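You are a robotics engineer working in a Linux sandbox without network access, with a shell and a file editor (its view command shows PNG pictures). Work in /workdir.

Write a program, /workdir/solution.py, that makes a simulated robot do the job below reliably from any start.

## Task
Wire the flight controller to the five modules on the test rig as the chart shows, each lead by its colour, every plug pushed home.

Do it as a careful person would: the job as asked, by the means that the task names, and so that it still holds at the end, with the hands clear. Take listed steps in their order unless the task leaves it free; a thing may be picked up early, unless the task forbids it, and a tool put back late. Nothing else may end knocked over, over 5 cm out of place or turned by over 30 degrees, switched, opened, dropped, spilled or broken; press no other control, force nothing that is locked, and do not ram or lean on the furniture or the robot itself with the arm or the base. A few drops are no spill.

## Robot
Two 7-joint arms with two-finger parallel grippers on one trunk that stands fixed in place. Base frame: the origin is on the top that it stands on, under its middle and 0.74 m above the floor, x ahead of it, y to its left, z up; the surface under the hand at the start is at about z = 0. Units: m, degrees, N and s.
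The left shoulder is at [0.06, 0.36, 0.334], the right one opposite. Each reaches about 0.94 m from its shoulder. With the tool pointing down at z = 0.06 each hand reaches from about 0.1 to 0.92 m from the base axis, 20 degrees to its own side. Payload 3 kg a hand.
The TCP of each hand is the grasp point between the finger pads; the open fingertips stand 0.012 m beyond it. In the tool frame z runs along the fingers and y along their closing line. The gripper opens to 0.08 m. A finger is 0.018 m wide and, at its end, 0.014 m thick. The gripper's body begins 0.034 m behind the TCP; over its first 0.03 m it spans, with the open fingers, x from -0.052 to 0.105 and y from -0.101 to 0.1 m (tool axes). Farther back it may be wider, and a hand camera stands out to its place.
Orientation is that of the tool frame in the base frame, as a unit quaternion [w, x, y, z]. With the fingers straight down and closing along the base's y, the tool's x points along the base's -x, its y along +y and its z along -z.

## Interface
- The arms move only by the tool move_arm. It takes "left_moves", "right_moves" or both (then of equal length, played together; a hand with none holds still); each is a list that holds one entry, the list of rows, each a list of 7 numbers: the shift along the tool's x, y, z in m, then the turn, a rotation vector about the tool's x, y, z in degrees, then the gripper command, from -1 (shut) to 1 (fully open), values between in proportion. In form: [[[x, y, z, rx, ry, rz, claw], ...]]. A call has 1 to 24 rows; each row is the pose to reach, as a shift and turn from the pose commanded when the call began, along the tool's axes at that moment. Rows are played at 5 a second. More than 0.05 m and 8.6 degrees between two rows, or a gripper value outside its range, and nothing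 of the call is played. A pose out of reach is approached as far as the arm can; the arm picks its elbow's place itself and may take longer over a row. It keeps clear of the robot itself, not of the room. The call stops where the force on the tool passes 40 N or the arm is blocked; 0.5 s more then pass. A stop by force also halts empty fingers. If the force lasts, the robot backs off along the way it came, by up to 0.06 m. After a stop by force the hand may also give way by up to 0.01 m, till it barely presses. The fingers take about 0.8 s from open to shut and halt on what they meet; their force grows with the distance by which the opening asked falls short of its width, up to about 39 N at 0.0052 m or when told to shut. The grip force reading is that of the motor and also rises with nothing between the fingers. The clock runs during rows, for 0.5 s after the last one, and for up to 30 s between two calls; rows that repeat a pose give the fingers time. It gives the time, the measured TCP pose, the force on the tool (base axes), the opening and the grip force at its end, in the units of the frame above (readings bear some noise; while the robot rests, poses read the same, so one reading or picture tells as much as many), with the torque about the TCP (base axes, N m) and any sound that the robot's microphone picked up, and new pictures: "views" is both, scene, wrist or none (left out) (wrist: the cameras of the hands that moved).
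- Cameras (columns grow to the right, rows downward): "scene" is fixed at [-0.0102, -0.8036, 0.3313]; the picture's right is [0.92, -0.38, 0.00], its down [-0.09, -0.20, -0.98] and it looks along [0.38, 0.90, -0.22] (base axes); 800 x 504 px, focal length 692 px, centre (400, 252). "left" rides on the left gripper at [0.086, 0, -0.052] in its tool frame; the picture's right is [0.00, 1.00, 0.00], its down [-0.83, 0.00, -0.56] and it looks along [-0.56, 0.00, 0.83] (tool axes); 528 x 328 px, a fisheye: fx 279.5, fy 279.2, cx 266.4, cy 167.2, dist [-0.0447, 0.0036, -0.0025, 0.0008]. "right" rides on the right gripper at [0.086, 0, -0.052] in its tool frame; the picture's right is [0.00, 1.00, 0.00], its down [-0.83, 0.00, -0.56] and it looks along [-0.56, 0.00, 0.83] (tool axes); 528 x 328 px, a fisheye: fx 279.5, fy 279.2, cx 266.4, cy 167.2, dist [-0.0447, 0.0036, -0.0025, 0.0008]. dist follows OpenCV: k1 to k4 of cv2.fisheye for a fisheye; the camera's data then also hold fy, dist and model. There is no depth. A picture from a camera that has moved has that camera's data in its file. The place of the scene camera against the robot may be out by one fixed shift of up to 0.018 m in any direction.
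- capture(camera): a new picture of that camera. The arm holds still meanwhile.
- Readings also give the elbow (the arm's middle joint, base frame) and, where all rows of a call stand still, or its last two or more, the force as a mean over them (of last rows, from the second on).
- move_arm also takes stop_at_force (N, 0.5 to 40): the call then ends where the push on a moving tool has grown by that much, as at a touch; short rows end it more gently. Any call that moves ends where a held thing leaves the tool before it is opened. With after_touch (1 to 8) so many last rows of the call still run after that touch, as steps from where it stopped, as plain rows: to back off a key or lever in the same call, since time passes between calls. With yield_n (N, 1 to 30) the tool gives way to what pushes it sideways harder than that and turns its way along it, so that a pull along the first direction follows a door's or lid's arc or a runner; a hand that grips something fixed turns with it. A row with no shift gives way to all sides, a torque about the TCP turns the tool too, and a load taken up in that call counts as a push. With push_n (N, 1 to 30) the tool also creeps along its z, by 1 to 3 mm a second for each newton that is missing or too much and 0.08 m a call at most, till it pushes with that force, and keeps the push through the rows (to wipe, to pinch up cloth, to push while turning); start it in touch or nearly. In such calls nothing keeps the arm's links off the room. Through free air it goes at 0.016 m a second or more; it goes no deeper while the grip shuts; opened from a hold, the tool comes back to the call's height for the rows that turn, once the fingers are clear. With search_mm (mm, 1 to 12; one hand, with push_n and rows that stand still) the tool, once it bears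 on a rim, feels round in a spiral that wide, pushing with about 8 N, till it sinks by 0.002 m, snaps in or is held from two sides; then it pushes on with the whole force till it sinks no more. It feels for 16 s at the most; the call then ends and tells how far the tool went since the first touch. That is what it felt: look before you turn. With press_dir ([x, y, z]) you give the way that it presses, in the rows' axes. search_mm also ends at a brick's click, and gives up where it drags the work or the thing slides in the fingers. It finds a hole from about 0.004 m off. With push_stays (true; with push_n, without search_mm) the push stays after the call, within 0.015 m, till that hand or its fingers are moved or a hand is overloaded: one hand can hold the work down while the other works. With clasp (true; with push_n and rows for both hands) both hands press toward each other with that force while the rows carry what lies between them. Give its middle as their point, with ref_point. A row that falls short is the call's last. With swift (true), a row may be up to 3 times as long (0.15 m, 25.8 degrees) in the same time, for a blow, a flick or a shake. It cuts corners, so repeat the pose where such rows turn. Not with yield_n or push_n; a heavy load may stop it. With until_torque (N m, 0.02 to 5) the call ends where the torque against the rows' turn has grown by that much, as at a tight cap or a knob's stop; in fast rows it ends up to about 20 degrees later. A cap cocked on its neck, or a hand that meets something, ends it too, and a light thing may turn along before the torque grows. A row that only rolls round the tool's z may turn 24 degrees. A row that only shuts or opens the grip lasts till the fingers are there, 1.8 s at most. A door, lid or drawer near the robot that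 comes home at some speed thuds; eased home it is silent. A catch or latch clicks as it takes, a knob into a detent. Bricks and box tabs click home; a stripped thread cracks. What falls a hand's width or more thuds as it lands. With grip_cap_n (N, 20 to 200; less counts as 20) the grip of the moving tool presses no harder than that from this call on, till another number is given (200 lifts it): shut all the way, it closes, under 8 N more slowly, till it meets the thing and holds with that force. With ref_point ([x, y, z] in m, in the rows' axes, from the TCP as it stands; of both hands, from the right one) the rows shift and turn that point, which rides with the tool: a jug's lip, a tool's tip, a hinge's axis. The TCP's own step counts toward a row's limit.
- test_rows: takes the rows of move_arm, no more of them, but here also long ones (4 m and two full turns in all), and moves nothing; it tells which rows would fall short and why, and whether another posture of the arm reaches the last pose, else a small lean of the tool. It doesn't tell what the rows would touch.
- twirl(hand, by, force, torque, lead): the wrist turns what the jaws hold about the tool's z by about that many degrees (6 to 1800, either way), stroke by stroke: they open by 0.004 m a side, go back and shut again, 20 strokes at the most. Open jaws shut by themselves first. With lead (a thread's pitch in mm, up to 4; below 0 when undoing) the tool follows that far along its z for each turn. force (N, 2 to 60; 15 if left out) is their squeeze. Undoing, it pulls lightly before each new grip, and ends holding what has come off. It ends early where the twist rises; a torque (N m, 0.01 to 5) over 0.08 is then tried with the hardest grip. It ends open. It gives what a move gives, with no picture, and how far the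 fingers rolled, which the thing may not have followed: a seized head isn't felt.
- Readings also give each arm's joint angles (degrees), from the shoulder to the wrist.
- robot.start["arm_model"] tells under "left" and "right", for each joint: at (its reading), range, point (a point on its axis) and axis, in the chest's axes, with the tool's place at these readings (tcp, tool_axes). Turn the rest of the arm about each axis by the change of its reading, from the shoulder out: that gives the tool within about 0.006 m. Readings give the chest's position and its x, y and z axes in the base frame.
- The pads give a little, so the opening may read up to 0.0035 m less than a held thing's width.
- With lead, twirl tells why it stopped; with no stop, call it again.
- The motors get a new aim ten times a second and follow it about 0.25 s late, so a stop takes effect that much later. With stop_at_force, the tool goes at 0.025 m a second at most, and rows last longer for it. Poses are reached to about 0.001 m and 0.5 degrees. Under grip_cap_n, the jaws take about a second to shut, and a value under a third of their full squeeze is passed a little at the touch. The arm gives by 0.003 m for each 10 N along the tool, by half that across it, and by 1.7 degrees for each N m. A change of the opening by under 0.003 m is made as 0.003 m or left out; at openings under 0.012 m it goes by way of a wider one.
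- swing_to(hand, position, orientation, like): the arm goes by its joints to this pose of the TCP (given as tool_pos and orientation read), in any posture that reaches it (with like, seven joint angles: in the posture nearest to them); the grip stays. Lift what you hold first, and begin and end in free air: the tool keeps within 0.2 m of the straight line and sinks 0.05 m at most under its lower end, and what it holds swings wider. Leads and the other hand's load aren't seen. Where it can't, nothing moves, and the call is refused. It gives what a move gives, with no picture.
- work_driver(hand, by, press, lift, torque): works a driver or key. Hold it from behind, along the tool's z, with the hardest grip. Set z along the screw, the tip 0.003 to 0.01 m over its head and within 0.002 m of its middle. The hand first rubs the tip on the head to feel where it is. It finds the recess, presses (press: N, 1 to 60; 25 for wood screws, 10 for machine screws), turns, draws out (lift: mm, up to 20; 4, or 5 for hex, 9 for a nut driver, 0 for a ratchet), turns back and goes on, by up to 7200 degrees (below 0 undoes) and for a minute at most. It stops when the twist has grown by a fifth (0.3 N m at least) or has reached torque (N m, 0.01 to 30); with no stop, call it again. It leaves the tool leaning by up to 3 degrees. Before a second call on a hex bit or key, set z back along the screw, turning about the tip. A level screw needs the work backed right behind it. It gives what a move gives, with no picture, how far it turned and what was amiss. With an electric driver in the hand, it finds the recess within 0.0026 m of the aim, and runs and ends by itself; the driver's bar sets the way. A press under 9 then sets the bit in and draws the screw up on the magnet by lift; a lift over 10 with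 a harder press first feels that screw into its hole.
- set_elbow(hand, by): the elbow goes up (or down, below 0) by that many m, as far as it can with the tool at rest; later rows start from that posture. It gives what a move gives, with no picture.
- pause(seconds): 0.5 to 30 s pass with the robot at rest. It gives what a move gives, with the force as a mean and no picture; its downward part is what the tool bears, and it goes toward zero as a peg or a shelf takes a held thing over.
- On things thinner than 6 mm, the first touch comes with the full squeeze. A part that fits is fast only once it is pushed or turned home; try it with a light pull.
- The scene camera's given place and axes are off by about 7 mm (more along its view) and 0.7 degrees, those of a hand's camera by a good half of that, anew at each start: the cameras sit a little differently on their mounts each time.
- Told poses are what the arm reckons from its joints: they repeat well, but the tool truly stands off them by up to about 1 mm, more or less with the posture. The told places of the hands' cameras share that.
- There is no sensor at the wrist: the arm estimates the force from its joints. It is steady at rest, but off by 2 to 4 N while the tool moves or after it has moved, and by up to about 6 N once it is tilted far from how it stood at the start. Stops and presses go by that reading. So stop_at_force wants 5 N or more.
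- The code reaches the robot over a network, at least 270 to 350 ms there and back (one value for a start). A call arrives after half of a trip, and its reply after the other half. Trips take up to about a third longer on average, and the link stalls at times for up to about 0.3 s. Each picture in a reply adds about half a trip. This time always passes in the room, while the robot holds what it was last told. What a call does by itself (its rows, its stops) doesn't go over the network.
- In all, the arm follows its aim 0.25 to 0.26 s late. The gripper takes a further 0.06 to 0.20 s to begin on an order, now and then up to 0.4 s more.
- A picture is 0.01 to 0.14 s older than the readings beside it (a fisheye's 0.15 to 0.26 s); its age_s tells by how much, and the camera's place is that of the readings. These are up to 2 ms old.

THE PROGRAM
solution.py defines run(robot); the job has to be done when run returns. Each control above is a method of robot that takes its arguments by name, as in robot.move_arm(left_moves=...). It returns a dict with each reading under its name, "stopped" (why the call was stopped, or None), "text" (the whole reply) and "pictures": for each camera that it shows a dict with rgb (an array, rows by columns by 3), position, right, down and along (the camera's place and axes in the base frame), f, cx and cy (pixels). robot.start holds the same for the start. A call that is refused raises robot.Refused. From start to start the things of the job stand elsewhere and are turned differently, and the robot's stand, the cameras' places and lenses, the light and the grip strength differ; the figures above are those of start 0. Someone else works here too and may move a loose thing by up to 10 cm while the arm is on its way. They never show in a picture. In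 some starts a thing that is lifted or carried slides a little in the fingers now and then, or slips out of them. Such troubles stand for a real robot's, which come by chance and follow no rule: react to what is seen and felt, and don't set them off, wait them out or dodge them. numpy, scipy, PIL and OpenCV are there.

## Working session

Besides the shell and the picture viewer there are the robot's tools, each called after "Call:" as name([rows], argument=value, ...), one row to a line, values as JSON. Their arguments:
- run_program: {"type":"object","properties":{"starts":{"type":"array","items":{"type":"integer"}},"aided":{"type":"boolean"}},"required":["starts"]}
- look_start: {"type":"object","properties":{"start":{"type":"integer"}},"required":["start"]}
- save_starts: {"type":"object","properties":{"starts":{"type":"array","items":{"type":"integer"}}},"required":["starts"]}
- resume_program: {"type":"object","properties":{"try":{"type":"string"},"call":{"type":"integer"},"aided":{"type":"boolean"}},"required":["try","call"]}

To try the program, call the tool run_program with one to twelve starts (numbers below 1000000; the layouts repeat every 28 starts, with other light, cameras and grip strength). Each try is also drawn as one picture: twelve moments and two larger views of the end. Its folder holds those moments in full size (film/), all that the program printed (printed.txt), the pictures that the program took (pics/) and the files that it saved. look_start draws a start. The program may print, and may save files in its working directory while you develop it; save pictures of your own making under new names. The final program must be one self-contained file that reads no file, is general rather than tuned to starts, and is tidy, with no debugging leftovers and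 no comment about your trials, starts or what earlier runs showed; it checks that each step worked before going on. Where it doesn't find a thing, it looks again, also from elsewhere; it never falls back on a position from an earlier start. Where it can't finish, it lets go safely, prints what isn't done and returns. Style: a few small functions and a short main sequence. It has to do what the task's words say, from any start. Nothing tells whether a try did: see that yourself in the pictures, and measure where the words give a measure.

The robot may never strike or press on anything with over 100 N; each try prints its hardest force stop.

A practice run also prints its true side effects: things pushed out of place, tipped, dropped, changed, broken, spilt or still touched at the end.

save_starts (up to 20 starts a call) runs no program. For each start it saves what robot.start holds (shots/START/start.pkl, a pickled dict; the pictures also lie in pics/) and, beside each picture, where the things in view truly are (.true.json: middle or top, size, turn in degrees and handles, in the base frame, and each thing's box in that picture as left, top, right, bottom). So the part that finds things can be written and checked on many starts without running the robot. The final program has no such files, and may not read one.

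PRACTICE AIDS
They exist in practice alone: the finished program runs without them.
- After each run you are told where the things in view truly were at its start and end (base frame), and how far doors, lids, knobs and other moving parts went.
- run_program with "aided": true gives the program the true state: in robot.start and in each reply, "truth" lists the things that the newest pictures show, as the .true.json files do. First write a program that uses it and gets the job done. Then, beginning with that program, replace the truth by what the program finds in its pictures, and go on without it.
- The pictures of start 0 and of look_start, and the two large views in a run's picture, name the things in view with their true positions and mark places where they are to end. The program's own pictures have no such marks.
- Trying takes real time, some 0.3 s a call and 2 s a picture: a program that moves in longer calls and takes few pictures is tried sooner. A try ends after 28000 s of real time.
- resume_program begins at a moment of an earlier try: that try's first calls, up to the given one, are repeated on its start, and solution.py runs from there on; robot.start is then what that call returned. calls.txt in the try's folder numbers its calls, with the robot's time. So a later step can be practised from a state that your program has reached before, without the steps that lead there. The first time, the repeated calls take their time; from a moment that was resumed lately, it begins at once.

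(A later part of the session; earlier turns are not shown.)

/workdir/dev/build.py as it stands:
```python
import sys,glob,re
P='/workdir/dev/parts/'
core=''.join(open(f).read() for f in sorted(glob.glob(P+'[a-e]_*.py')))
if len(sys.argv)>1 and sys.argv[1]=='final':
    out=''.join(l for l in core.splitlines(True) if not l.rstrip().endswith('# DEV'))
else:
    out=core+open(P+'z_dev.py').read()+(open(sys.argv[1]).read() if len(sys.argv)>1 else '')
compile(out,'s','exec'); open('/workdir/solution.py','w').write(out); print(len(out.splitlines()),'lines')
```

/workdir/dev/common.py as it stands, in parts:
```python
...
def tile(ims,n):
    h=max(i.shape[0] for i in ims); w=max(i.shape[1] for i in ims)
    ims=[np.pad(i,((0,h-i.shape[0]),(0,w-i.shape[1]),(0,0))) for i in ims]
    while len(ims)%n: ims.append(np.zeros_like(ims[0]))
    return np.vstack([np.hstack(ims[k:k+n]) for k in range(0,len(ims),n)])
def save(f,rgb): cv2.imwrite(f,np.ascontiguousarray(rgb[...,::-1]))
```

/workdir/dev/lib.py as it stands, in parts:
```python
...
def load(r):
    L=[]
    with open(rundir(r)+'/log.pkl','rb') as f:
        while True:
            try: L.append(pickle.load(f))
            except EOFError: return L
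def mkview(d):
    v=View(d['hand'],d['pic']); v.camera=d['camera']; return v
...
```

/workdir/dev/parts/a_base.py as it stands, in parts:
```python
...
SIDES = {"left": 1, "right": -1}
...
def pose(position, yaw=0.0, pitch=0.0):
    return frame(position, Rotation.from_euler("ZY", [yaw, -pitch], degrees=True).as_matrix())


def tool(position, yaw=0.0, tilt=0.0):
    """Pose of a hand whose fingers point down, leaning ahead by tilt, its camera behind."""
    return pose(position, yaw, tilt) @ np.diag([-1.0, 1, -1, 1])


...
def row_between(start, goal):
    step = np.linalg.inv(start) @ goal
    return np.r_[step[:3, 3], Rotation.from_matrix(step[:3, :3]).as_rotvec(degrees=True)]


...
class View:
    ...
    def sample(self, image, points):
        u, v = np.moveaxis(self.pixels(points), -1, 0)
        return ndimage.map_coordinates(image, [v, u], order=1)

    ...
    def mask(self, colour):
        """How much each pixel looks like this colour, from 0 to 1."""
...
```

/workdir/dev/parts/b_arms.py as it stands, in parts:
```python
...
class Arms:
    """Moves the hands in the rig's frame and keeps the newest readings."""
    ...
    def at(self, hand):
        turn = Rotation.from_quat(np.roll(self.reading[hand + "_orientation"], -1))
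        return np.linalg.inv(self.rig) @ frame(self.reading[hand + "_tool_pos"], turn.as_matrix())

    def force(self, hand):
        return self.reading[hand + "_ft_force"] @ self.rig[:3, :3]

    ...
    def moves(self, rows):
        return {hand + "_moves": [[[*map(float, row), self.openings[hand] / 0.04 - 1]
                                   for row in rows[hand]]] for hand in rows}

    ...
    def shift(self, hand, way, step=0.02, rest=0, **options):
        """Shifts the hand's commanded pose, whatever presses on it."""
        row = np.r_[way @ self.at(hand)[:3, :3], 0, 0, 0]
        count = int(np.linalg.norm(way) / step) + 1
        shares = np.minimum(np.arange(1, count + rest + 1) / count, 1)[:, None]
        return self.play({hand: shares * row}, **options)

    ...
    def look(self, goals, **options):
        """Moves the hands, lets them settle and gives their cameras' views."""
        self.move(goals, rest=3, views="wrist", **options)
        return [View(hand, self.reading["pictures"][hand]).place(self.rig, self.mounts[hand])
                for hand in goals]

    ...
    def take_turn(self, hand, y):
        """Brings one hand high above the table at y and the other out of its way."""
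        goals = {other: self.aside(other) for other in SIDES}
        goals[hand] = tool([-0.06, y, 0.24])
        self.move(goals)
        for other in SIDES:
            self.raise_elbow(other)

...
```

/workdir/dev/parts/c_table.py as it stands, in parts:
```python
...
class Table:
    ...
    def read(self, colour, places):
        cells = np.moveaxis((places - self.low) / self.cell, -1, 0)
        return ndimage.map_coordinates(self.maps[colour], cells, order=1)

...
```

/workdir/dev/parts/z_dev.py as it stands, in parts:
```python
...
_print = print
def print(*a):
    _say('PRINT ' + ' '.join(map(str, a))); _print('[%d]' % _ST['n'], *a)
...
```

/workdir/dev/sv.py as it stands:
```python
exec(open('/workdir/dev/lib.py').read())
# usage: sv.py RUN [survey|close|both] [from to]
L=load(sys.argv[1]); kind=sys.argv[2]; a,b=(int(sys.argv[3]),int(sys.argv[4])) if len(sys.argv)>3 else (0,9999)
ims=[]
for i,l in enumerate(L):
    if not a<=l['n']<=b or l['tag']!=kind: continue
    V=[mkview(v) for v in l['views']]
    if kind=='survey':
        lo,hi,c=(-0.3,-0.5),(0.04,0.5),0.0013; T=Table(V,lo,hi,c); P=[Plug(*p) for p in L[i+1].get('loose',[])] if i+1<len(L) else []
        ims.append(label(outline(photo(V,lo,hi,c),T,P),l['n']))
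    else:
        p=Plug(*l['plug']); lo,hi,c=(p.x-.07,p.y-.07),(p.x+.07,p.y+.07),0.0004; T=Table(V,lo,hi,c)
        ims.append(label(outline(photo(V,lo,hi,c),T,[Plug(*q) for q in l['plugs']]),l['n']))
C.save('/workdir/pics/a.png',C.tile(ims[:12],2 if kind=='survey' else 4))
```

View /workdir/runs/012_start5/film.png

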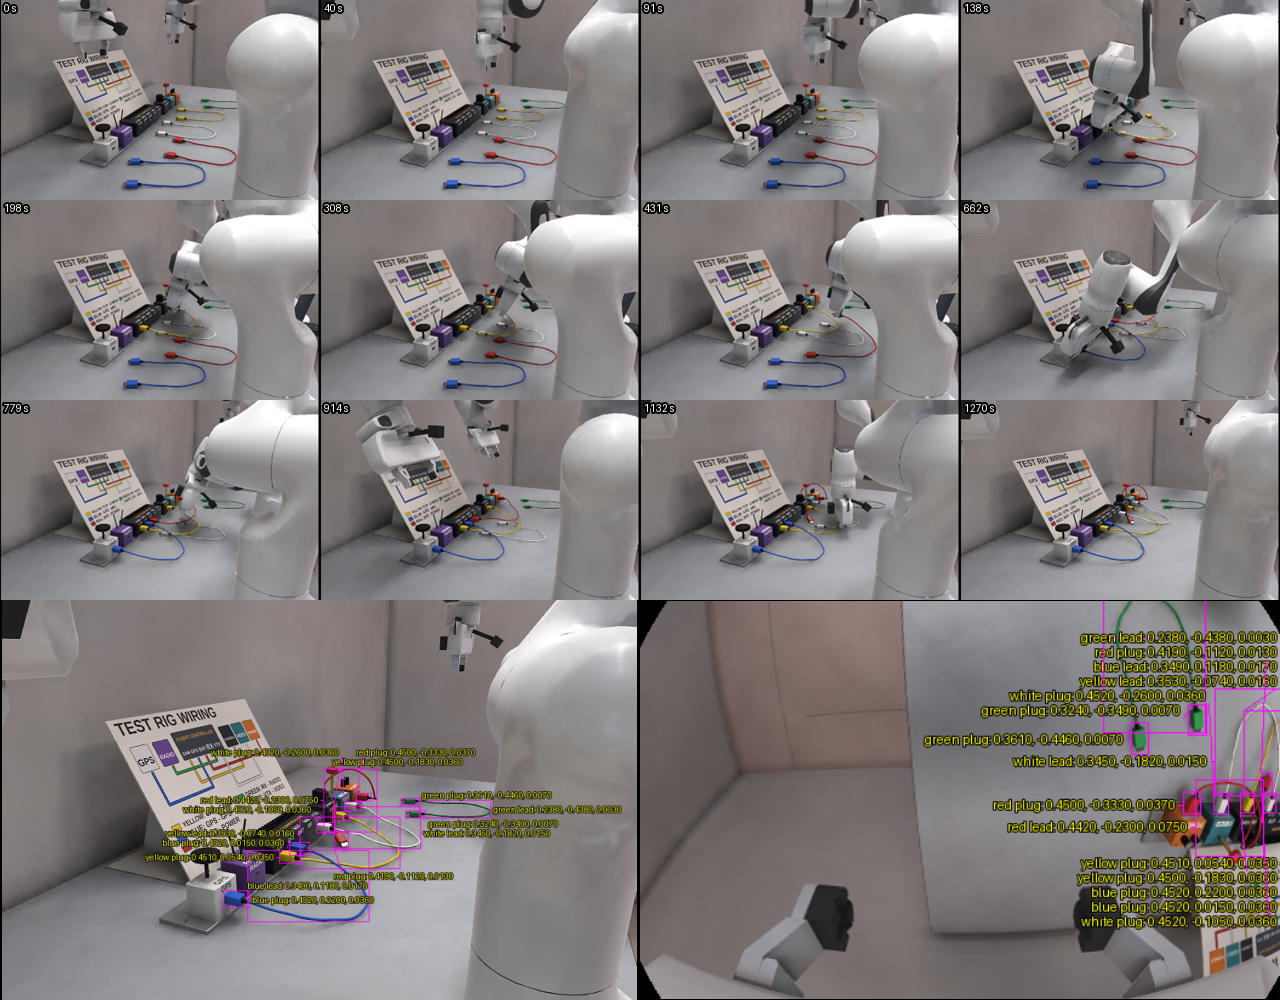

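```bash
cd /workdir; tail -n +151 runs/012_start5/notes.txt | grep -v "push depth" | sed 's/another posture.*//; s/hand would fall short//' | cut -c1-220 | awk '!/test_rows/ || c++%5==0'
```

```text
337    ! test_rows  ['left : row 1, 2, 3, 4, 5, 6 (row 1: the arm would meet the other arm; short by 0.05 m and 14.0 degrees; 
342    ! test_rows  ['left : row 1, 2, 3, 4, 5 (row 1: the arm would meet the other arm; short by 0.04 m and 7.0 degrees; 
351    ! test_rows  ["right : row 1, 2, 3, 4, 5, 6 (row 1: the arm would meet the robot's body; short by 0.045 m and 5.0 degrees; 
356    ! test_rows  ['right : row 1, 2, 3, 4, 5, 6 (row 1: joint 4 at its end (1 is at the shoulder); short by 0.079 m and 16.0 degrees; another postur']
361 close plugs:(g(-139,-299,20 s1.38)) plug:g(-143,-298,22 s1.23)
366    ! test_rows  ['left : row 1, 2, 3, 4, 5, 6 (row 1: the arm would meet the other arm; short by 0.035 m and 20.0 degrees; no clear posture reaches']
370    ! move_arm  ['left hand out of reach, approached as far as the arm can: row 1 (row 1: joint 3 at its end (1 is at the shoulder); short by 0.007 m and 0.0 degrees)']
370    ! move missed left:([-0.102 -0.296 0.185] [0.0204 0.0001 -0.0296 0 0 -0] [0.501 -2.2 1.5])
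371    ! move_arm  ['left hand out of reach, approached as far as the arm can: row 2 (row 2: joint 3 at its end (1 is at the shoulder); short by 0.009 m and 0.0 degrees)']
372 PRINT the green cord offers no hold
374 survey outs:(27.5 None 28 27 27.5 None None 29.5 None 28.5)
374 options loose:(g(-142,-298,22 s1.28) g(-105,-395,21 s1.34) w(-73,60,14 s1.06) w(-94,-51,17 s1.10)) steps:((1.57 g(-142,-298,22 s1.28) 1) (3.7 g(-105,-395,21 s1.34) 5) (4.27 w(-94,-51,17 s1.10) 8))
378 close plugs:(g(-139,-299,20 s1.39)) plug:g(-142,-298,22 s1.28)
380    ! test_rows  ['left : row 1, 2, 3, 4, 5, 6 (row 1: the arm would meet the other arm; short by 0.048 m and 19.0 degrees; no clear posture reaches']
385    ! test_rows  ['left : row 1, 2, 3, 4, 5, 6 (row 1: the arm would meet the other arm; short by 0.058 m and 31.0 degrees; no clear posture reaches']
389 PRINT the green cord offers no hold
391 survey outs:(27 None 28 27 27.5 None None 30.5 None 29.5)
391 options loose:(g(-143,-299,21 s1.31) g(-106,-396,20 s1.33) w(-73,60,14 s1.16) w(-95,-52,21 s1.06)) steps:((4.27 w(-95,-52,21 s1.06) 8) (5.55 g(-143,-299,21 s1.31) 1) (7.69 g(-106,-396,20 s1.33) 5))
396 close plugs:(w(-93,-53,15 s1.06)) plug:w(-95,-52,21 s1.06)
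396 pick grasp:left/22/0 gap:0.005 entry:0 crowd:[0.25 0]
401 gripped width:0.0172 plug:w(-93,-53,15 s1.06) grasp:left/22/0
404    ! move_arm stopped in row 1 (left hand): the force on the tool changed by as much as was asked; the commanded pose now lies on the row's line, as far along as the tool got []
404    ! move missed left:([-0.17 -0.101 0.075] [0.0517 -0.0349 -0.0257 5.22 0.984 10.9] [5.6 4.7 -0.5])
404 PRINT the lead held the hand back; laying it down
407    ! move_arm stopped in row 1 (left hand): the force on the tool changed by as much as was asked; the commanded pose now lies on the row's line, as far along as the tool got []
407    ! move missed left:([-0.207 -0.0402 0.075] [0.0718 0.0244 -0.0324 5.02 1.63 9.56] [6.5 1.8 0.1])
411    ! move_arm stopped in row 4 (left hand): the force on the tool passed its limit at 51 N (the readings are from after the stop); the commanded pose is now the measured one []
411    ! move missed left:([-0.136 -0.0501 0.2] [-0.0095 0.0009 -0.0642 0.97 0.897 1.12] [5.9 -3.6 -4.4])
412 PRINT the lead held the hand back
414 survey outs:(27 None 28 27 31.5 None None 29.5 None 30.5)
414 options loose:(g(-143,-298,22 s1.30) g(-105,-395,20 s1.34) w(-73,60,7 s1.05)) steps:((5.7 g(-143,-298,22 s1.30) 1) (7.83 g(-105,-395,20 s1.34) 5) (14 w(-73,60,7 s1.05) 6))
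421    ! test_rows  ['left : row 1, 2, 3, 4, 5, 6 (row 1: the arm would meet the other arm; short by 0.061 m and 8.0 degrees; 
426    ! test_rows  ['left : row 1, 2, 3, 4, 5, 6 (row 1: the arm would meet the other arm; short by 0.076 m and 15.0 degrees; 
435    ! test_rows  ['right : row 1, 2, 3, 4, 5, 6 (row 1: joint 4 at its end (1 is at the shoulder); short by 0.06 m and 12.0 degrees; 
444    ! move_arm  ['left hand out of reach, approached as far as the arm can: row 3 (row 3: joint 3 at its end (1 is at the shoulder); short by 0.011 m and 2.0 degrees)']
444 close plugs:(g(-140,-298,21 s1.38)) plug:g(-143,-298,22 s1.30)
445    ! test_rows  ['left : row 1, 2, 3, 4, 5, 6 (row 1: the arm would meet the other arm; short by 0.036 m and 13.0 degrees; no clear posture reaches']
450    ! test_rows  ['left : row 1, 2, 3, 4, 5, 6 (row 1: the arm would meet the other arm; short by 0.046 m and 14.0 degrees; no clear posture reaches']
455 PRINT the green cord offers no hold
457 survey outs:(27 None 28 27 30 None None 30 None 30)
457 options loose:(g(-143,-298,22 s1.31) g(-105,-396,20 s1.34) w(-73,59,7 s1.07)) steps:((9.67 g(-143,-298,22 s1.31) 1) (11.8 g(-105,-396,20 s1.34) 5) (14 w(-73,59,7 s1.07) 6))
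463    ! test_rows  ['left : row 1, 2, 3, 4, 5, 6 (row 1: the arm would meet the other arm; short by 0.051 m and 14.0 degrees; 
468    ! test_rows  ['left : row 1, 2, 3, 4, 5 (row 1: the arm would meet the other arm; short by 0.041 m and 7.0 degrees; 
477    ! test_rows  ["right : row 1, 2, 3, 4, 5 (row 1: the arm would meet the robot's body; short by 0.044 m and 5.0 degrees; 
482    ! test_rows  ["right : row 1, 2, 3, 4, 5, 6 (row 1: the arm would meet the robot's body; short by 0.064 m and 13.0 degrees; 
487 close plugs:(g(-139,-299,20 s1.39)) plug:g(-143,-298,22 s1.31)
492    ! test_rows  ['left : row 1, 2, 3, 4, 5, 6 (row 1: the arm would meet the other arm; short by 0.03 m and 16.0 degrees; no clear posture reaches ']
496    ! move_arm  ['left hand out of reach, approached as far as the arm can: row 1 (row 1: the arm is stretched; short by 0.007 m and 0.0 degrees)']
496    ! move missed left:([-0.102 -0.297 0.184] [0.0204 -0.0005 -0.0298 0 -0 -0] [-1.5 -1 0.5])
497    ! move_arm  ['left hand out of reach, approached as far as the arm can: row 2 (row 2: the arm is stretched; short by 0.009 m and 0.0 degrees)']
498 PRINT the green cord offers no hold
500 survey outs:(27 None 28.5 28 31.5 None None 30 None 30.5)
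500 options loose:(g(-142,-298,22 s1.31) g(-105,-396,20 s1.33) w(-74,59,8 s1.08)) steps:((9.77 g(-142,-298,22 s1.31) 1) (11.9 g(-105,-396,20 s1.33) 5) (14 w(-74,59,8 s1.08) 6))
504    ! move_arm  ['left hand out of reach, approached as far as the arm can: row 3 (row 3: the arm is stretched; short by 0.01 m and 2.0 degrees)']
504 close plugs:(g(-140,-298,21 s1.39)) plug:g(-142,-298,22 s1.31)
506    ! test_rows  ['left : row 1, 3, 4, 5, 6 (row 1: the arm would meet the other arm; short by 0.02 m and 7.0 degrees; no clear posture reaches the ']
511    ! test_rows  ['left : row 1, 2, 3, 4, 5, 6 (row 1: the arm would meet the other arm; short by 0.037 m and 18.0 degrees; no clear posture reaches']
515 PRINT the green cord offers no hold
517 survey outs:(27 None 28 27 30 None None 29.5 None 31)
517 options loose:(g(-143,-298,22 s1.32) g(-106,-396,20 s1.33) w(-73,60,8 s1.08)) steps:((13.7 g(-143,-298,22 s1.32) 1) (14 w(-73,60,8 s1.08) 6) (15.9 g(-106,-396,20 s1.33) 5))
524    ! test_rows  ['left : row 1, 2, 3 (row 1: the arm would meet the other arm; short by 0.02 m and 3.0 degrees; 
529    ! test_rows  ['left : row 1, 2, 3, 4, 5 (row 1: the arm would meet the other arm; short by 0.051 m and 10.0 degrees; 
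538    ! test_rows  ['right : row 1, 2, 3, 4, 5, 6 (row 1: joint 4 at its end (1 is at the shoulder); short by 0.06 m and 12.0 degrees; 
547    ! move_arm  ['left hand out of reach, approached as far as the arm can: row 3 (row 3: the arm is stretched; short by 0.01 m and 3.0 degrees)']
547 close plugs:(g(-140,-298,21 s1.39)) plug:g(-143,-298,22 s1.32)
548    ! test_rows  ['left : row 1, 3, 4, 5, 6 (row 1: the arm would meet the other arm; short by 0.01 m and 4.0 degrees; no clear posture reaches the ']
553    ! test_rows  ['left : row 1, 3, 4, 5, 6 (row 1: the arm would meet the other arm; short by 0.02 m and 6.0 degrees; no clear posture reaches the ']
558 PRINT the green cord offers no hold
560 survey outs:(27 None 28 27 31 None None 31 None 30)
560 options loose:(g(-142,-298,22 s1.31) g(-105,-396,20 s1.33) w(-73,60,7 s1.06) w(-102,-51,9 s0.82)) steps:((5.27 w(-102,-51,9 s0.82) 8) (8 w(-73,60,7 s1.06) 6) (17.5 g(-142,-298,22 s1.31) 1))
565 close plugs:(w(-100,-52,8 s0.99)) plug:w(-102,-51,9 s0.82)
565 pick grasp:left/22/0 gap:0.0015 entry:-0 crowd:[0 0]
571 gripped width:0.0172 plug:w(-100,-52,8 s0.99) grasp:left/22/0
574 held back:[-1.05 2.1] pitch:-4.6 dark:0.492 sleeve:0.216 edge:0.734 colour:white
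574 sight hole:[0 0.0861 0.0401]
589    ! move_arm  ['heard: pop']
592 survey outs:(27 None 28.5 28 None None None 30.5 27.5 30)
592 options loose:(g(-143,-298,22 s1.33) g(-106,-395,21 s1.34) r(-43,-64,149 s1.23) w(-29,83,52 s1.08)) steps:((-2.99 r(-43,-64,149 s1.23) 4) (-1.56 w(-29,83,52 s1.08) 6) (17.8 g(-143,-298,22 s1.33) 1))
596 close plugs:(r(-40,-66,141 s1.37)) plug:r(-43,-64,149 s1.23)
599 PRINT the red cord offers no hold
601 survey outs:(27 None 28.5 27.5 None None None 30.5 27 30.5)
601 options loose:(g(-143,-298,22 s1.32) g(-105,-396,20 s1.33) r(-43,-64,148 s1.25) w(-30,83,51 s1.11)) steps:((-2.99 r(-43,-64,148 s1.25) 4) (-1.57 w(-30,83,51 s1.11) 6) (17.8 g(-143,-298,22 s1.32) 1))
605 close plugs:(r(-40,-66,141 s1.36)) plug:r(-43,-64,148 s1.25)
608 PRINT the red cord offers no hold
610 survey outs:(27 None 28.5 27.5 None None None 30.5 28 31)
610 options loose:(g(-143,-298,22 s1.32) g(-105,-396,20 s1.34) r(-42,-66,147 s1.23) w(-29,83,52 s1.13)) steps:((-1.61 w(-29,83,52 s1.13) 6) (1.01 r(-42,-66,147 s1.23) 4) (17.8 g(-143,-298,22 s1.32) 1))
614 close plugs:(w(-32,82,52 s1.23)) plug:w(-29,83,52 s1.13)
615 tow place:w(-81,22,24 s0.00) cost:0.389 spot:w(-100,-23,26 s0.00)
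620 pinched width:0.0026
626    ! move_arm stopped in row 8 (right hand): the force on the tool changed by as much as was asked; the commanded pose now lies on the row's line, as far along as the tool got []
626    ! move missed right:([-0.173 -0.0578 0.016] [0.0004 -0.0001 0.0022 -0.0256 0.112 -0.111] [-0.8 0.9 2.9])
632 survey outs:(27 None 28 27 None None None 29.5 27.5 30.5)
632 options loose:(g(-142,-298,22 s1.29) g(-105,-396,20 s1.32) r(-43,-64,148 s1.23) w(-102,-17,32 s1.28)) steps:((-1.56 w(-102,-17,32 s1.28) 6) (2.75 r(-43,-64,148 s1.23) 4) (18.9 g(-142,-298,22 s1.29) 1))
637 close plugs:(w(-101,-19,30 s1.37)) plug:w(-102,-17,32 s1.28)
637 pick grasp:left/12/0 gap:0.0015 entry:0 crowd:[0 0]
642 gripped width:0.0172 plug:w(-101,-19,30 s1.37) grasp:left/12/0
646 held back:[-0.3 0.75] pitch:-1 dark:0.945 sleeve:0.665 edge:1.08 colour:white
646 sight hole:None
647 held back:[-0.15 -0.6] pitch:0.2 dark:0.941 sleeve:0.667 edge:1.08 colour:white
647 sight hole:None
648 held back:[-0 0.3] pitch:-0.2 dark:0.943 sleeve:0.704 edge:1.16 colour:white
648 sight hole:None
665 survey outs:(27.5 None 28.5 27.5 None None 27.5 30 27 30)
665 options loose:(g(-143,-298,21 s1.30) g(-105,-396,20 s1.34) r(-46,-61,144 s1.20)) steps:((1 r(-46,-61,144 s1.20) 4) (16.6 g(-143,-298,21 s1.30) 1) (18.8 g(-105,-396,20 s1.34) 5))
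669 close plugs:(r(-44,-61,139 s1.20)) plug:r(-46,-61,144 s1.20)
672 PRINT the red cord offers no hold
674 survey outs:(27 None 28 27.5 None None 27.5 30 None 30.5)
674 options loose:(g(-142,-298,22 s1.31) g(-105,-396,20 s1.33) r(-46,-60,145 s1.19)) steps:((5 r(-46,-60,145 s1.19) 4) (16.6 g(-142,-298,22 s1.31) 1) (18.8 g(-105,-396,20 s1.33) 5))
678 close plugs:(r(-43,-61,139 s1.20)) plug:r(-46,-60,145 s1.19)
681 PRINT the red cord offers no hold
683 survey outs:(27 None 28 27 None None 27.5 30 26 31)
683 options loose:(g(-143,-298,22 s1.30) g(-105,-396,20 s1.34) r(-46,-61,144 s1.18)) steps:((5 r(-46,-61,144 s1.18) 4) (16.6 g(-143,-298,22 s1.30) 1) (18.8 g(-105,-396,20 s1.34) 5))
687 close plugs:(r(-44,-61,138 s1.20)) plug:r(-46,-61,144 s1.18)
690 PRINT the red cord offers no hold
690 PRINT Not plugged in: RADIO, BAT, RX.
```

```bash
cd /workdir; python3 dev/sv.py 012_start5 survey 0 480; ls -la runs/012_start5 | head -20
```

```text
total 96676
drwxr-xr-x  4 agent agent     4096 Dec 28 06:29 .
drwxr-xr-x 16 agent agent     4096 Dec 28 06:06 ..
-rw-r--r--  1 agent agent    14736 Jan  1  1970 calls.txt
drwxr-xr-x  2 agent agent     4096 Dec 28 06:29 film
-rw-r--r--  1 agent agent  1443108 Jan  1  1970 film.png
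-rw-r--r--  1 agent agent 97394867 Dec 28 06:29 log.pkl
-rw-r--r--  1 agent agent    45223 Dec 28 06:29 notes.txt
drwxr-xr-x  2 agent agent    12288 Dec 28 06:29 pics
-rw-r--r--  1 agent agent      615 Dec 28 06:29 printed.txt
-rw-r--r--  1 agent agent    46966 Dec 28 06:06 solution.py
```

View /workdir/pics/a.png

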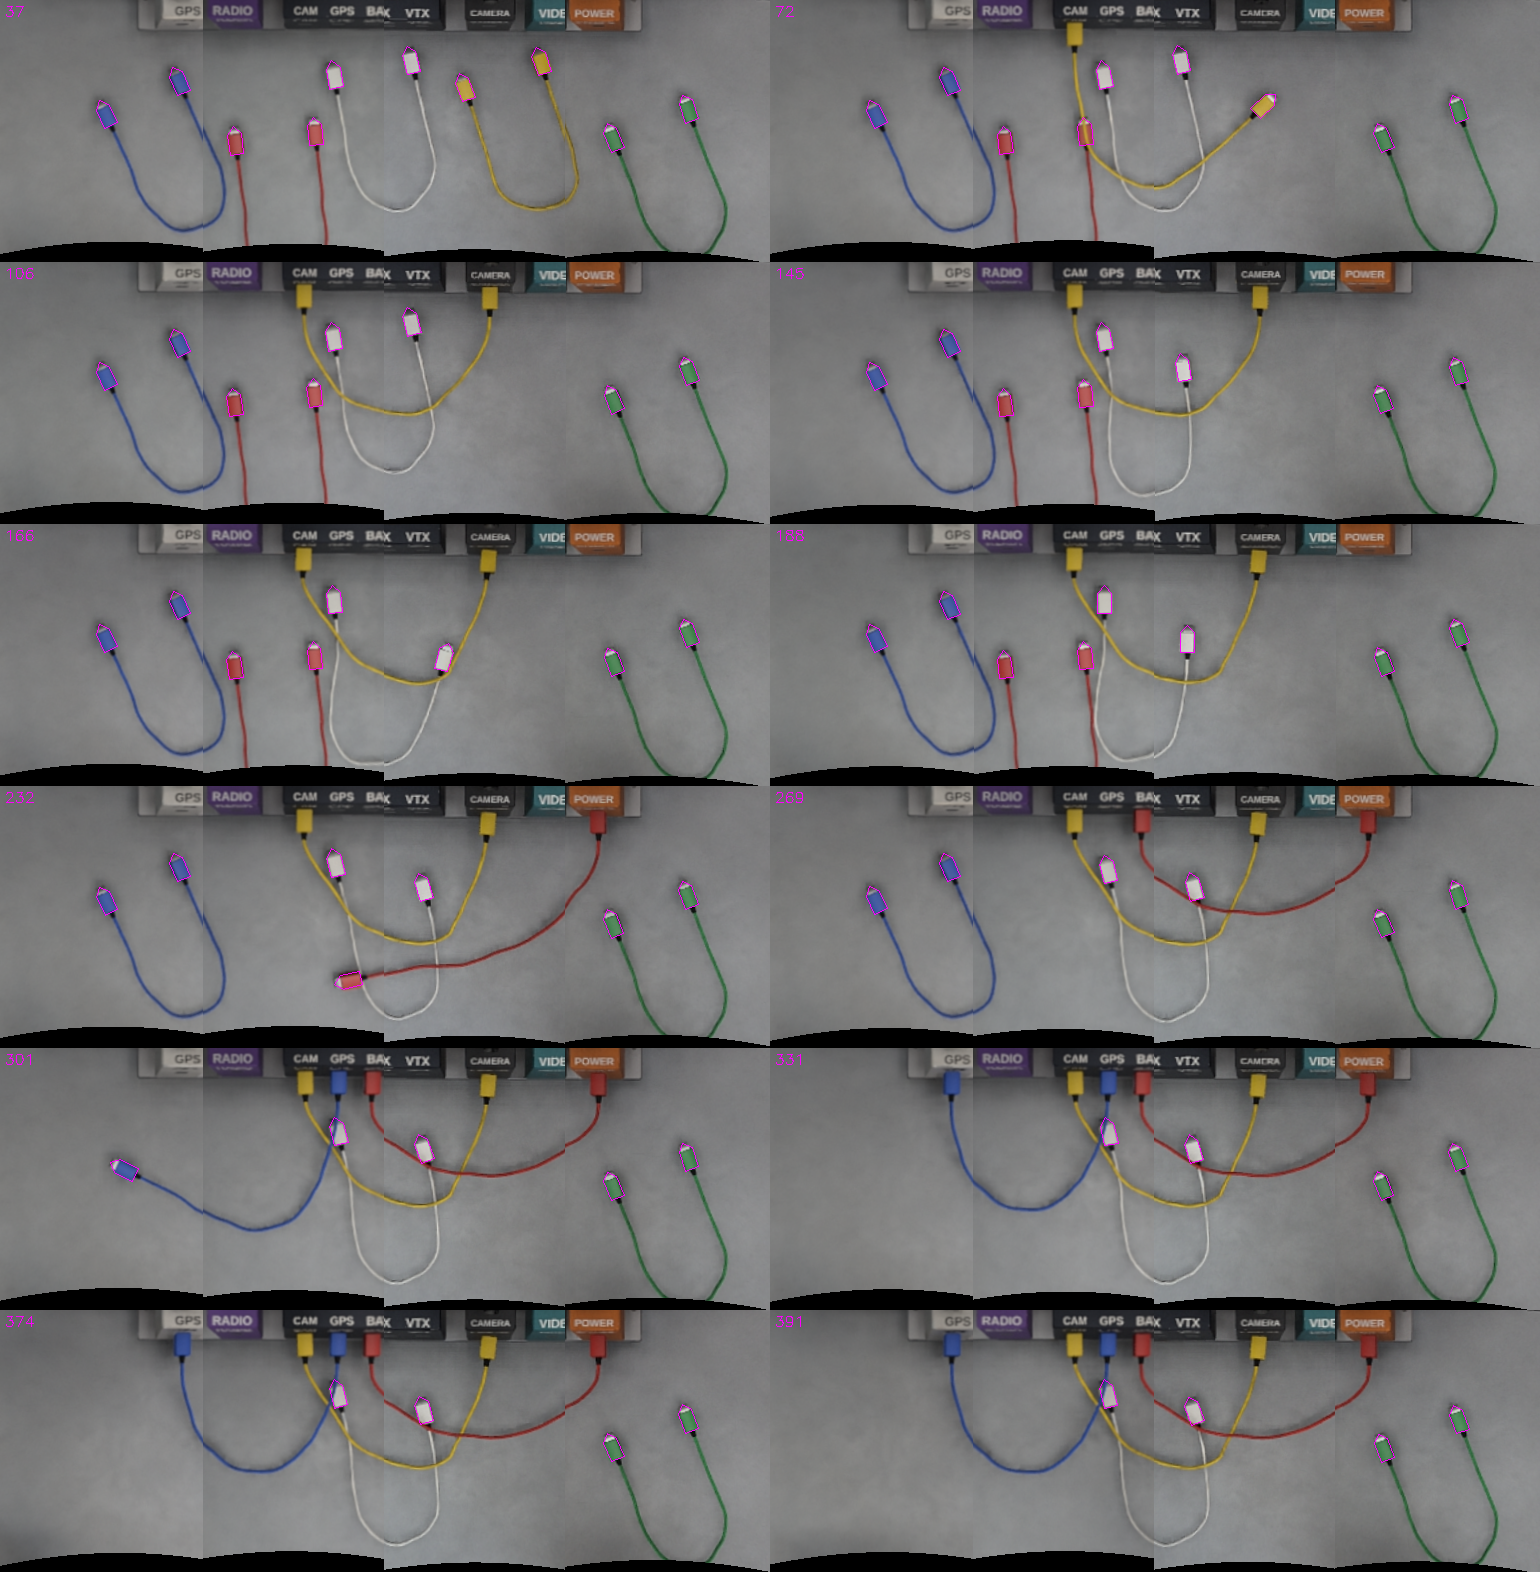

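```bash
cd /workdir; sed -n '150,166p;400,413p;570,592p' runs/012_start5/calls.txt | tr '\n' ';'; ls runs/012_start5/film; python3 - <<'E'
exec(open('/workdir/dev/lib.py').read())
L=load('012_start16'); V=[mkview(l['views'][0]) for l in L if l['tag']=='chart']
L=load('012_start5'); V+=[mkview(l['views'][0]) for l in L if l['tag']=='chart']
ims=[v.lens['rgb'][::-1,::-1].copy() for v in (V[0],V[-1])]+[(v.rgb[::-1,::-1]*120).clip(0,255).astype(np.uint8) for v in (V[0],V[-1])]
C.save('/workdir/pics/a.png',C.tile(ims,2))
for v in V: print(np.median(v.lens['rgb'][20:200,100:430].reshape(-1,3),0))
E
```

```text
150 304.3 s move_arm;151 306.6 s move_arm;152 308.4 s move_arm;153 310.7 s move_arm;154 312.4 s move_arm;155 314.2 s move_arm;156 317.4 s move_arm;157 321.2 s move_arm;158 322.2 s move_arm;159 323.7 s move_arm;160 328.1 s move_arm;161 331.0 s move_arm;162 332.8 s move_arm;163 334.2 s move_arm;164 335.3 s set_elbow;165 339.6 s move_arm;166 342.5 s move_arm;400 783.1 s move_arm;401 784.9 s move_arm;402 787.9 s move_arm;403 789.5 s move_arm;404 791.3 s move_arm;405 792.3 s move_arm;406 793.4 s move_arm;407 795.0 s move_arm;408 799.4 s move_arm;409 802.5 s move_arm;410 804.3 s move_arm;411 806.8 s move_arm;412 809.1 s set_elbow;413 814.0 s move_arm;570 1006.1 s move_arm;571 1008.1 s move_arm;572 1011.3 s move_arm;573 1018.8 s move_arm;574 1021.3 s move_arm;575 1023.0 s move_arm;576 1024.4 s move_arm;577 1025.6 s move_arm;578 1027.8 s move_arm;579 1029.2 s move_arm;580 1030.6 s move_arm;581 1032.0 s move_arm;582 1033.4 s move_arm;583 1034.8 s move_arm;584 1036.2 s move_arm;585 1037.2 s move_arm;586 1038.5 s move_arm;587 1040.8 s move_arm;588 1042.6 s move_arm;589 1044.2 s move_arm;590 1045.3 s set_elbow;591 1050.4 s move_arm;592 1053.4 s move_arm;00_0s.png
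01_40s.png
02_91s.png
03_138s.png
04_198s.png
05_308s.png
06_431s.png
07_662s.png
08_779s.png
09_914s.png
10_1132s.png
11_1270s.png
[195. 185. 185.]
[190. 180. 180.]
[187. 169. 165.]
[183. 166. 162.]
[181. 170. 169.]
[161. 141. 141.]
[185. 172. 166.]
```

View /workdir/pics/a.png

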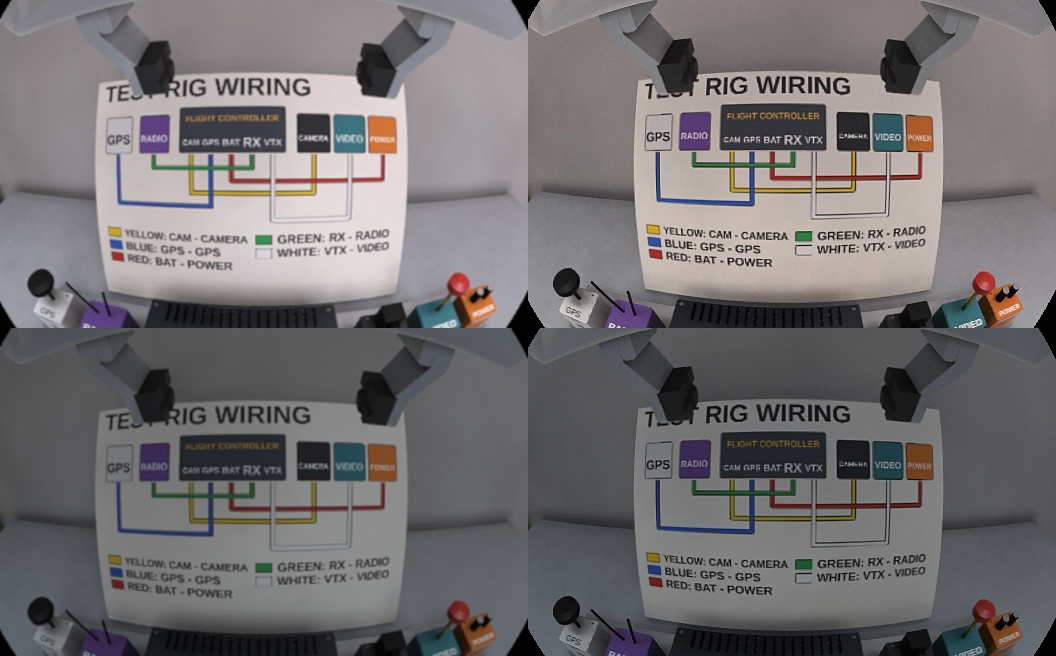

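```bash
cd /workdir; python3 - <<'E'
exec(open('/workdir/dev/lib.py').read())
L=load('012_start16'); V=[mkview(l['views'][0]) for l in L if l['tag']=='chart']
L=load('012_start5'); V+=[mkview(l['views'][0]) for l in L if l['tag']=='chart']
def on_chart(y, up): return np.stack([0.11 + 0.585 * up, y, 0.81 * up], -1)
y, up = np.meshgrid(np.arange(-0.32, 0.32, 0.001), np.arange(0.1, 0.34, 0.001))
ims=[]
for v in (V[0],V[2],V[-1]):
    P=on_chart(y,up)
    im=np.stack([v.sample(np.ascontiguousarray(v.rgb[...,c]),P) for c in range(3)],-1)*200
    ims.append(im.clip(0,255).astype(np.uint8)[::-1,::-1])
    m=np.stack([v.sample(v.mask(c),P) for c in ('orange','green','purple')],-1)*255
    ims.append(m.astype(np.uint8)[::-1,::-1])
C.save('/workdir/pics/a.png',C.tile(ims,2))
E
cat > dev/x_look.py <<'E'

def run(robot):
    arms = Arms(robot)
    w = robot.start['left_grip_width']; arms.openings['left'] = w
    robot.capture(camera='scene'); robot.capture(camera='left')
    p = arms.at('left')[:3, 3]
    arms.look({'right': pose([p[0] - 0.02, p[1] - 0.3, 0.13], 90, 50) @ np.diag([-1.0, 1, -1, 1])})
    for _ in range(3):
        arms.shift('left', [0, 0, 0.025], step=0.005, stop_at_force=10)
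        _print(arms.at('left')[:3, 3], arms.force('left'), arms.reading['stopped'])
        robot.capture(camera='scene'); robot.capture(camera='right')
    robot.capture(camera='left')
E
python3 dev/build.py dev/x_look.py
```

```text
978 lines
```

View /workdir/pics/a.png

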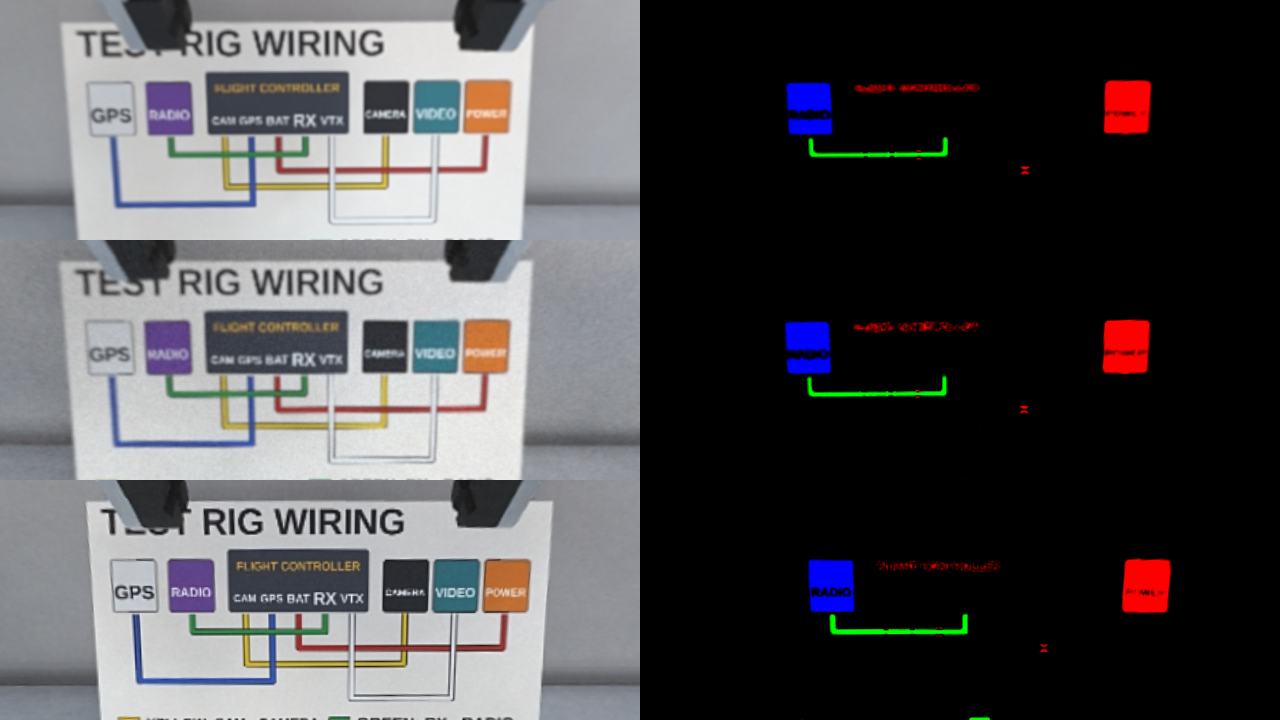

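Call:
resume_program(try="012_start5", call=162)

```text
start 5: the program ran to its end; ended at 348 s after 13 calls; force stops 0; side effects: none; picture: runs/013_start5/film.png
truly, at the start (base frame, m): yellow lead middle [0.299, -0.241, 0.003]; yellow plug middle [0.388, -0.156, 0.007], turned -71.0 degrees; yellow plug middle [0.422, -0.254, 0.007], turned -71.0 degrees; blue lead middle [0.272, 0.217, 0.003]; blue plug middle [0.352, 0.31, 0.007], turned -66.0 degrees; blue plug middle [0.396, 0.216, 0.007], turned -66.0 degrees; red lead middle [0.212, 0.078, 0.003]; red plug middle [0.317, 0.143, 0.007], turned -83.0 degrees; red plug middle [0.329, 0.039, 0.007], turned -83.0 degrees; green lead middle [0.238, -0.438, 0.003]; green plug middle [0.324, -0.349, 0.007], turned -69.0 degrees; green plug middle [0.361, -0.446, 0.007], turned -69.0 degrees; white lead middle [0.302, -0.058, 0.003]; white plug middle [0.402, 0.015, 0.007], turned -78.0 degrees; white plug middle [0.423, -0.087, 0.007], turned -78.0 degrees; wiring chart middle [0.669, -0.05, 0.133], turned -90.0 degrees
truly, at the end (base frame, m): yellow lead middle [0.353, -0.077, 0.025]; yellow plug middle [0.451, 0.054, 0.037], turned -86.0 degrees; yellow plug middle [0.45, -0.183, 0.038], turned -95.0 degrees; blue lead middle [0.272, 0.217, 0.003]; blue plug middle [0.352, 0.31, 0.007], turned -66.0 degrees; blue plug middle [0.396, 0.216, 0.007], turned -66.0 degrees; red lead middle [0.212, 0.078, 0.003]; red plug middle [0.317, 0.143, 0.007], turned -83.0 degrees; red plug middle [0.329, 0.039, 0.007], turned -83.0 degrees; green lead middle [0.238, -0.438, 0.003]; green plug middle [0.324, -0.349, 0.007], turned -69.0 degrees; green plug middle [0.361, -0.446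, 0.007], turned -69.0 degrees; white lead middle [0.259, -0.034, 0.003]; white plug middle [0.401, 0.015, 0.007], turned -83.0 degrees; white plug middle [0.329, -0.128, 0.007], turned -106.0 degrees; wiring chart middle [0.669, -0.05, 0.133], turned -90.0 degrees
[ 0.3088 -0.1255  0.081 ] [15.1  0.8 -5. ] None
[ 0.3155 -0.1237  0.0993] [ 7.4  0.3 -1.6] stopped in row 6 (left hand): the force on the tool changed by as much as was asked; the commanded pose now lies on the row's line, as far along as the tool got
[ 0.3186 -0.1226  0.116 ] [0.7 1.4 0.5] stopped in row 6 (left hand): the force on the tool changed by as much as was asked; the commanded pose now lies on the row's line, as far along as the tool got
```

```bash
cd /workdir; ls runs/013_start5/pics | grep png | tr '\n' ' '; python3 - <<'E'
exec(open('/workdir/dev/lib.py').read())
fs=sorted(glob.glob('/workdir/runs/013_start5/pics/*.png'))
R=[f for f in fs if 'right' in f][-4:]; Lf=[f for f in fs if 'left' in f][-2:]; S=[f for f in fs if 'scene' in f][-4:]
ims=[cv2.imread(f)[::-1,::-1,::-1].copy() for f in R+Lf]+[cv2.resize(cv2.imread(f)[150:350,260:580,::-1],(528,328)) for f in (S[0],S[-1])]
C.save('/workdir/pics/a.png',C.tile(ims,2))
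E
```

```text
199_scene.png 200_left.png 201_right.png 203_scene.png 204_right.png 206_scene.png 207_right.png 209_scene.png 210_right.png 211_left.png 
```

View /workdir/pics/a.png

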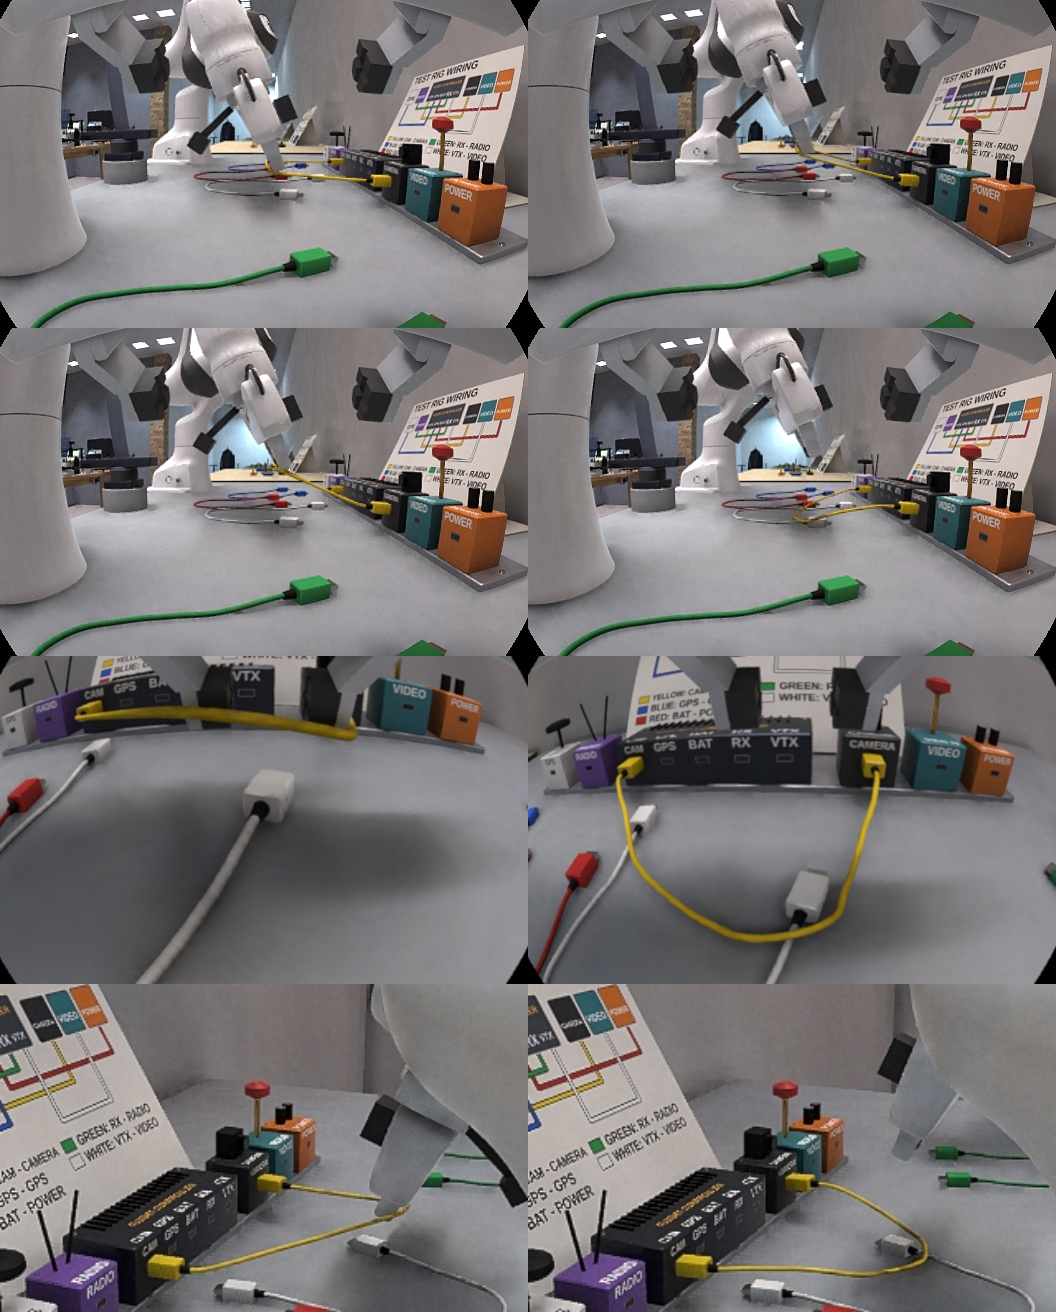

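```bash
cd /workdir; cat > dev/x_reach.py <<'E'

def run(robot):
    import re, time
    arms = Arms(robot); R = {}
    for hand, side in SIDES.items():
        arms.rig = pose([0.44, 0, 0]); arms.take_turn(hand, 0); arms.rig = np.eye(4)
        for tilt, yaw, x, way in product((-12, 0, 12, 22), (-100, -50, 0, 50, 100), (0.18, 0.22, 0.26, 0.3, 0.34, 0.38), (1, -1)):
            ys = way * np.arange(0, 0.65, 0.04)
            if way != side: ys = ys[:13]
            poses = [tool([x, 0, 0.15], yaw, tilt)] + [tool([x, y, 0.016], yaw, tilt) for y in ys]
            rows = [row_between(arms.at(hand), g) for g in poses]
            R[hand, tilt, yaw, x, way] = (ys, robot.test_rows(**arms.moves({hand: rows}))['text'])
        _pk.dump(R, open('reach.pkl', 'wb'))
E
python3 dev/build.py dev/x_reach.py
```

```text
979 lines
```

Call:
run_program(starts=[5], aided=true)

```text
start 5: the program ran to its end; ended at 161 s after 486 calls; force stops 0; side effects: none; picture: runs/014_start5/film.png
truly, at the start (base frame, m): yellow lead middle [0.299, -0.241, 0.003]; yellow plug middle [0.388, -0.156, 0.007], turned -71.0 degrees; yellow plug middle [0.422, -0.254, 0.007], turned -71.0 degrees; blue lead middle [0.272, 0.217, 0.003]; blue plug middle [0.352, 0.31, 0.007], turned -66.0 degrees; blue plug middle [0.396, 0.216, 0.007], turned -66.0 degrees; red lead middle [0.212, 0.078, 0.003]; red plug middle [0.317, 0.143, 0.007], turned -83.0 degrees; red plug middle [0.329, 0.039, 0.007], turned -83.0 degrees; green lead middle [0.238, -0.438, 0.003]; green plug middle [0.324, -0.349, 0.007], turned -69.0 degrees; green plug middle [0.361, -0.446, 0.007], turned -69.0 degrees; white lead middle [0.302, -0.058, 0.003]; white plug middle [0.402, 0.015,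 0.007], turned -78.0 degrees; white plug middle [0.423, -0.087, 0.007], turned -78.0 degrees; wiring chart middle [0.669, -0.05, 0.133], turned -90.0 degrees
truly, at the end (base frame, m): yellow lead middle [0.299, -0.241, 0.003]; yellow plug middle [0.388, -0.156, 0.007], turned -71.0 degrees; yellow plug middle [0.422, -0.254, 0.007], turned -71.0 degrees; blue lead middle [0.272, 0.217, 0.003]; blue plug middle [0.352, 0.31, 0.007], turned -66.0 degrees; blue plug middle [0.396, 0.216, 0.007], turned -66.0 degrees; red lead middle [0.212, 0.078, 0.003]; red plug middle [0.317, 0.143, 0.007], turned -83.0 degrees; red plug middle [0.329, 0.039, 0.007], turned -83.0 degrees; green lead middle [0.238, -0.438, 0.003]; green plug middle [0.324, -0.349, 0.007], turned -69.0 degrees; green plug middle [0.361, -0.446, 0.007], turned -69.0 degrees; white lead middle [0.302, -0.058, 0.003]; white plug middle [0.402, 0.015, 0.007], turned -78.0 degrees; white plug middle [0.423, -0.087, 0.007], turned -78.0 degrees; wiring chart middle [0.669, -0.05, 0.133], turned -90.0 degrees
```

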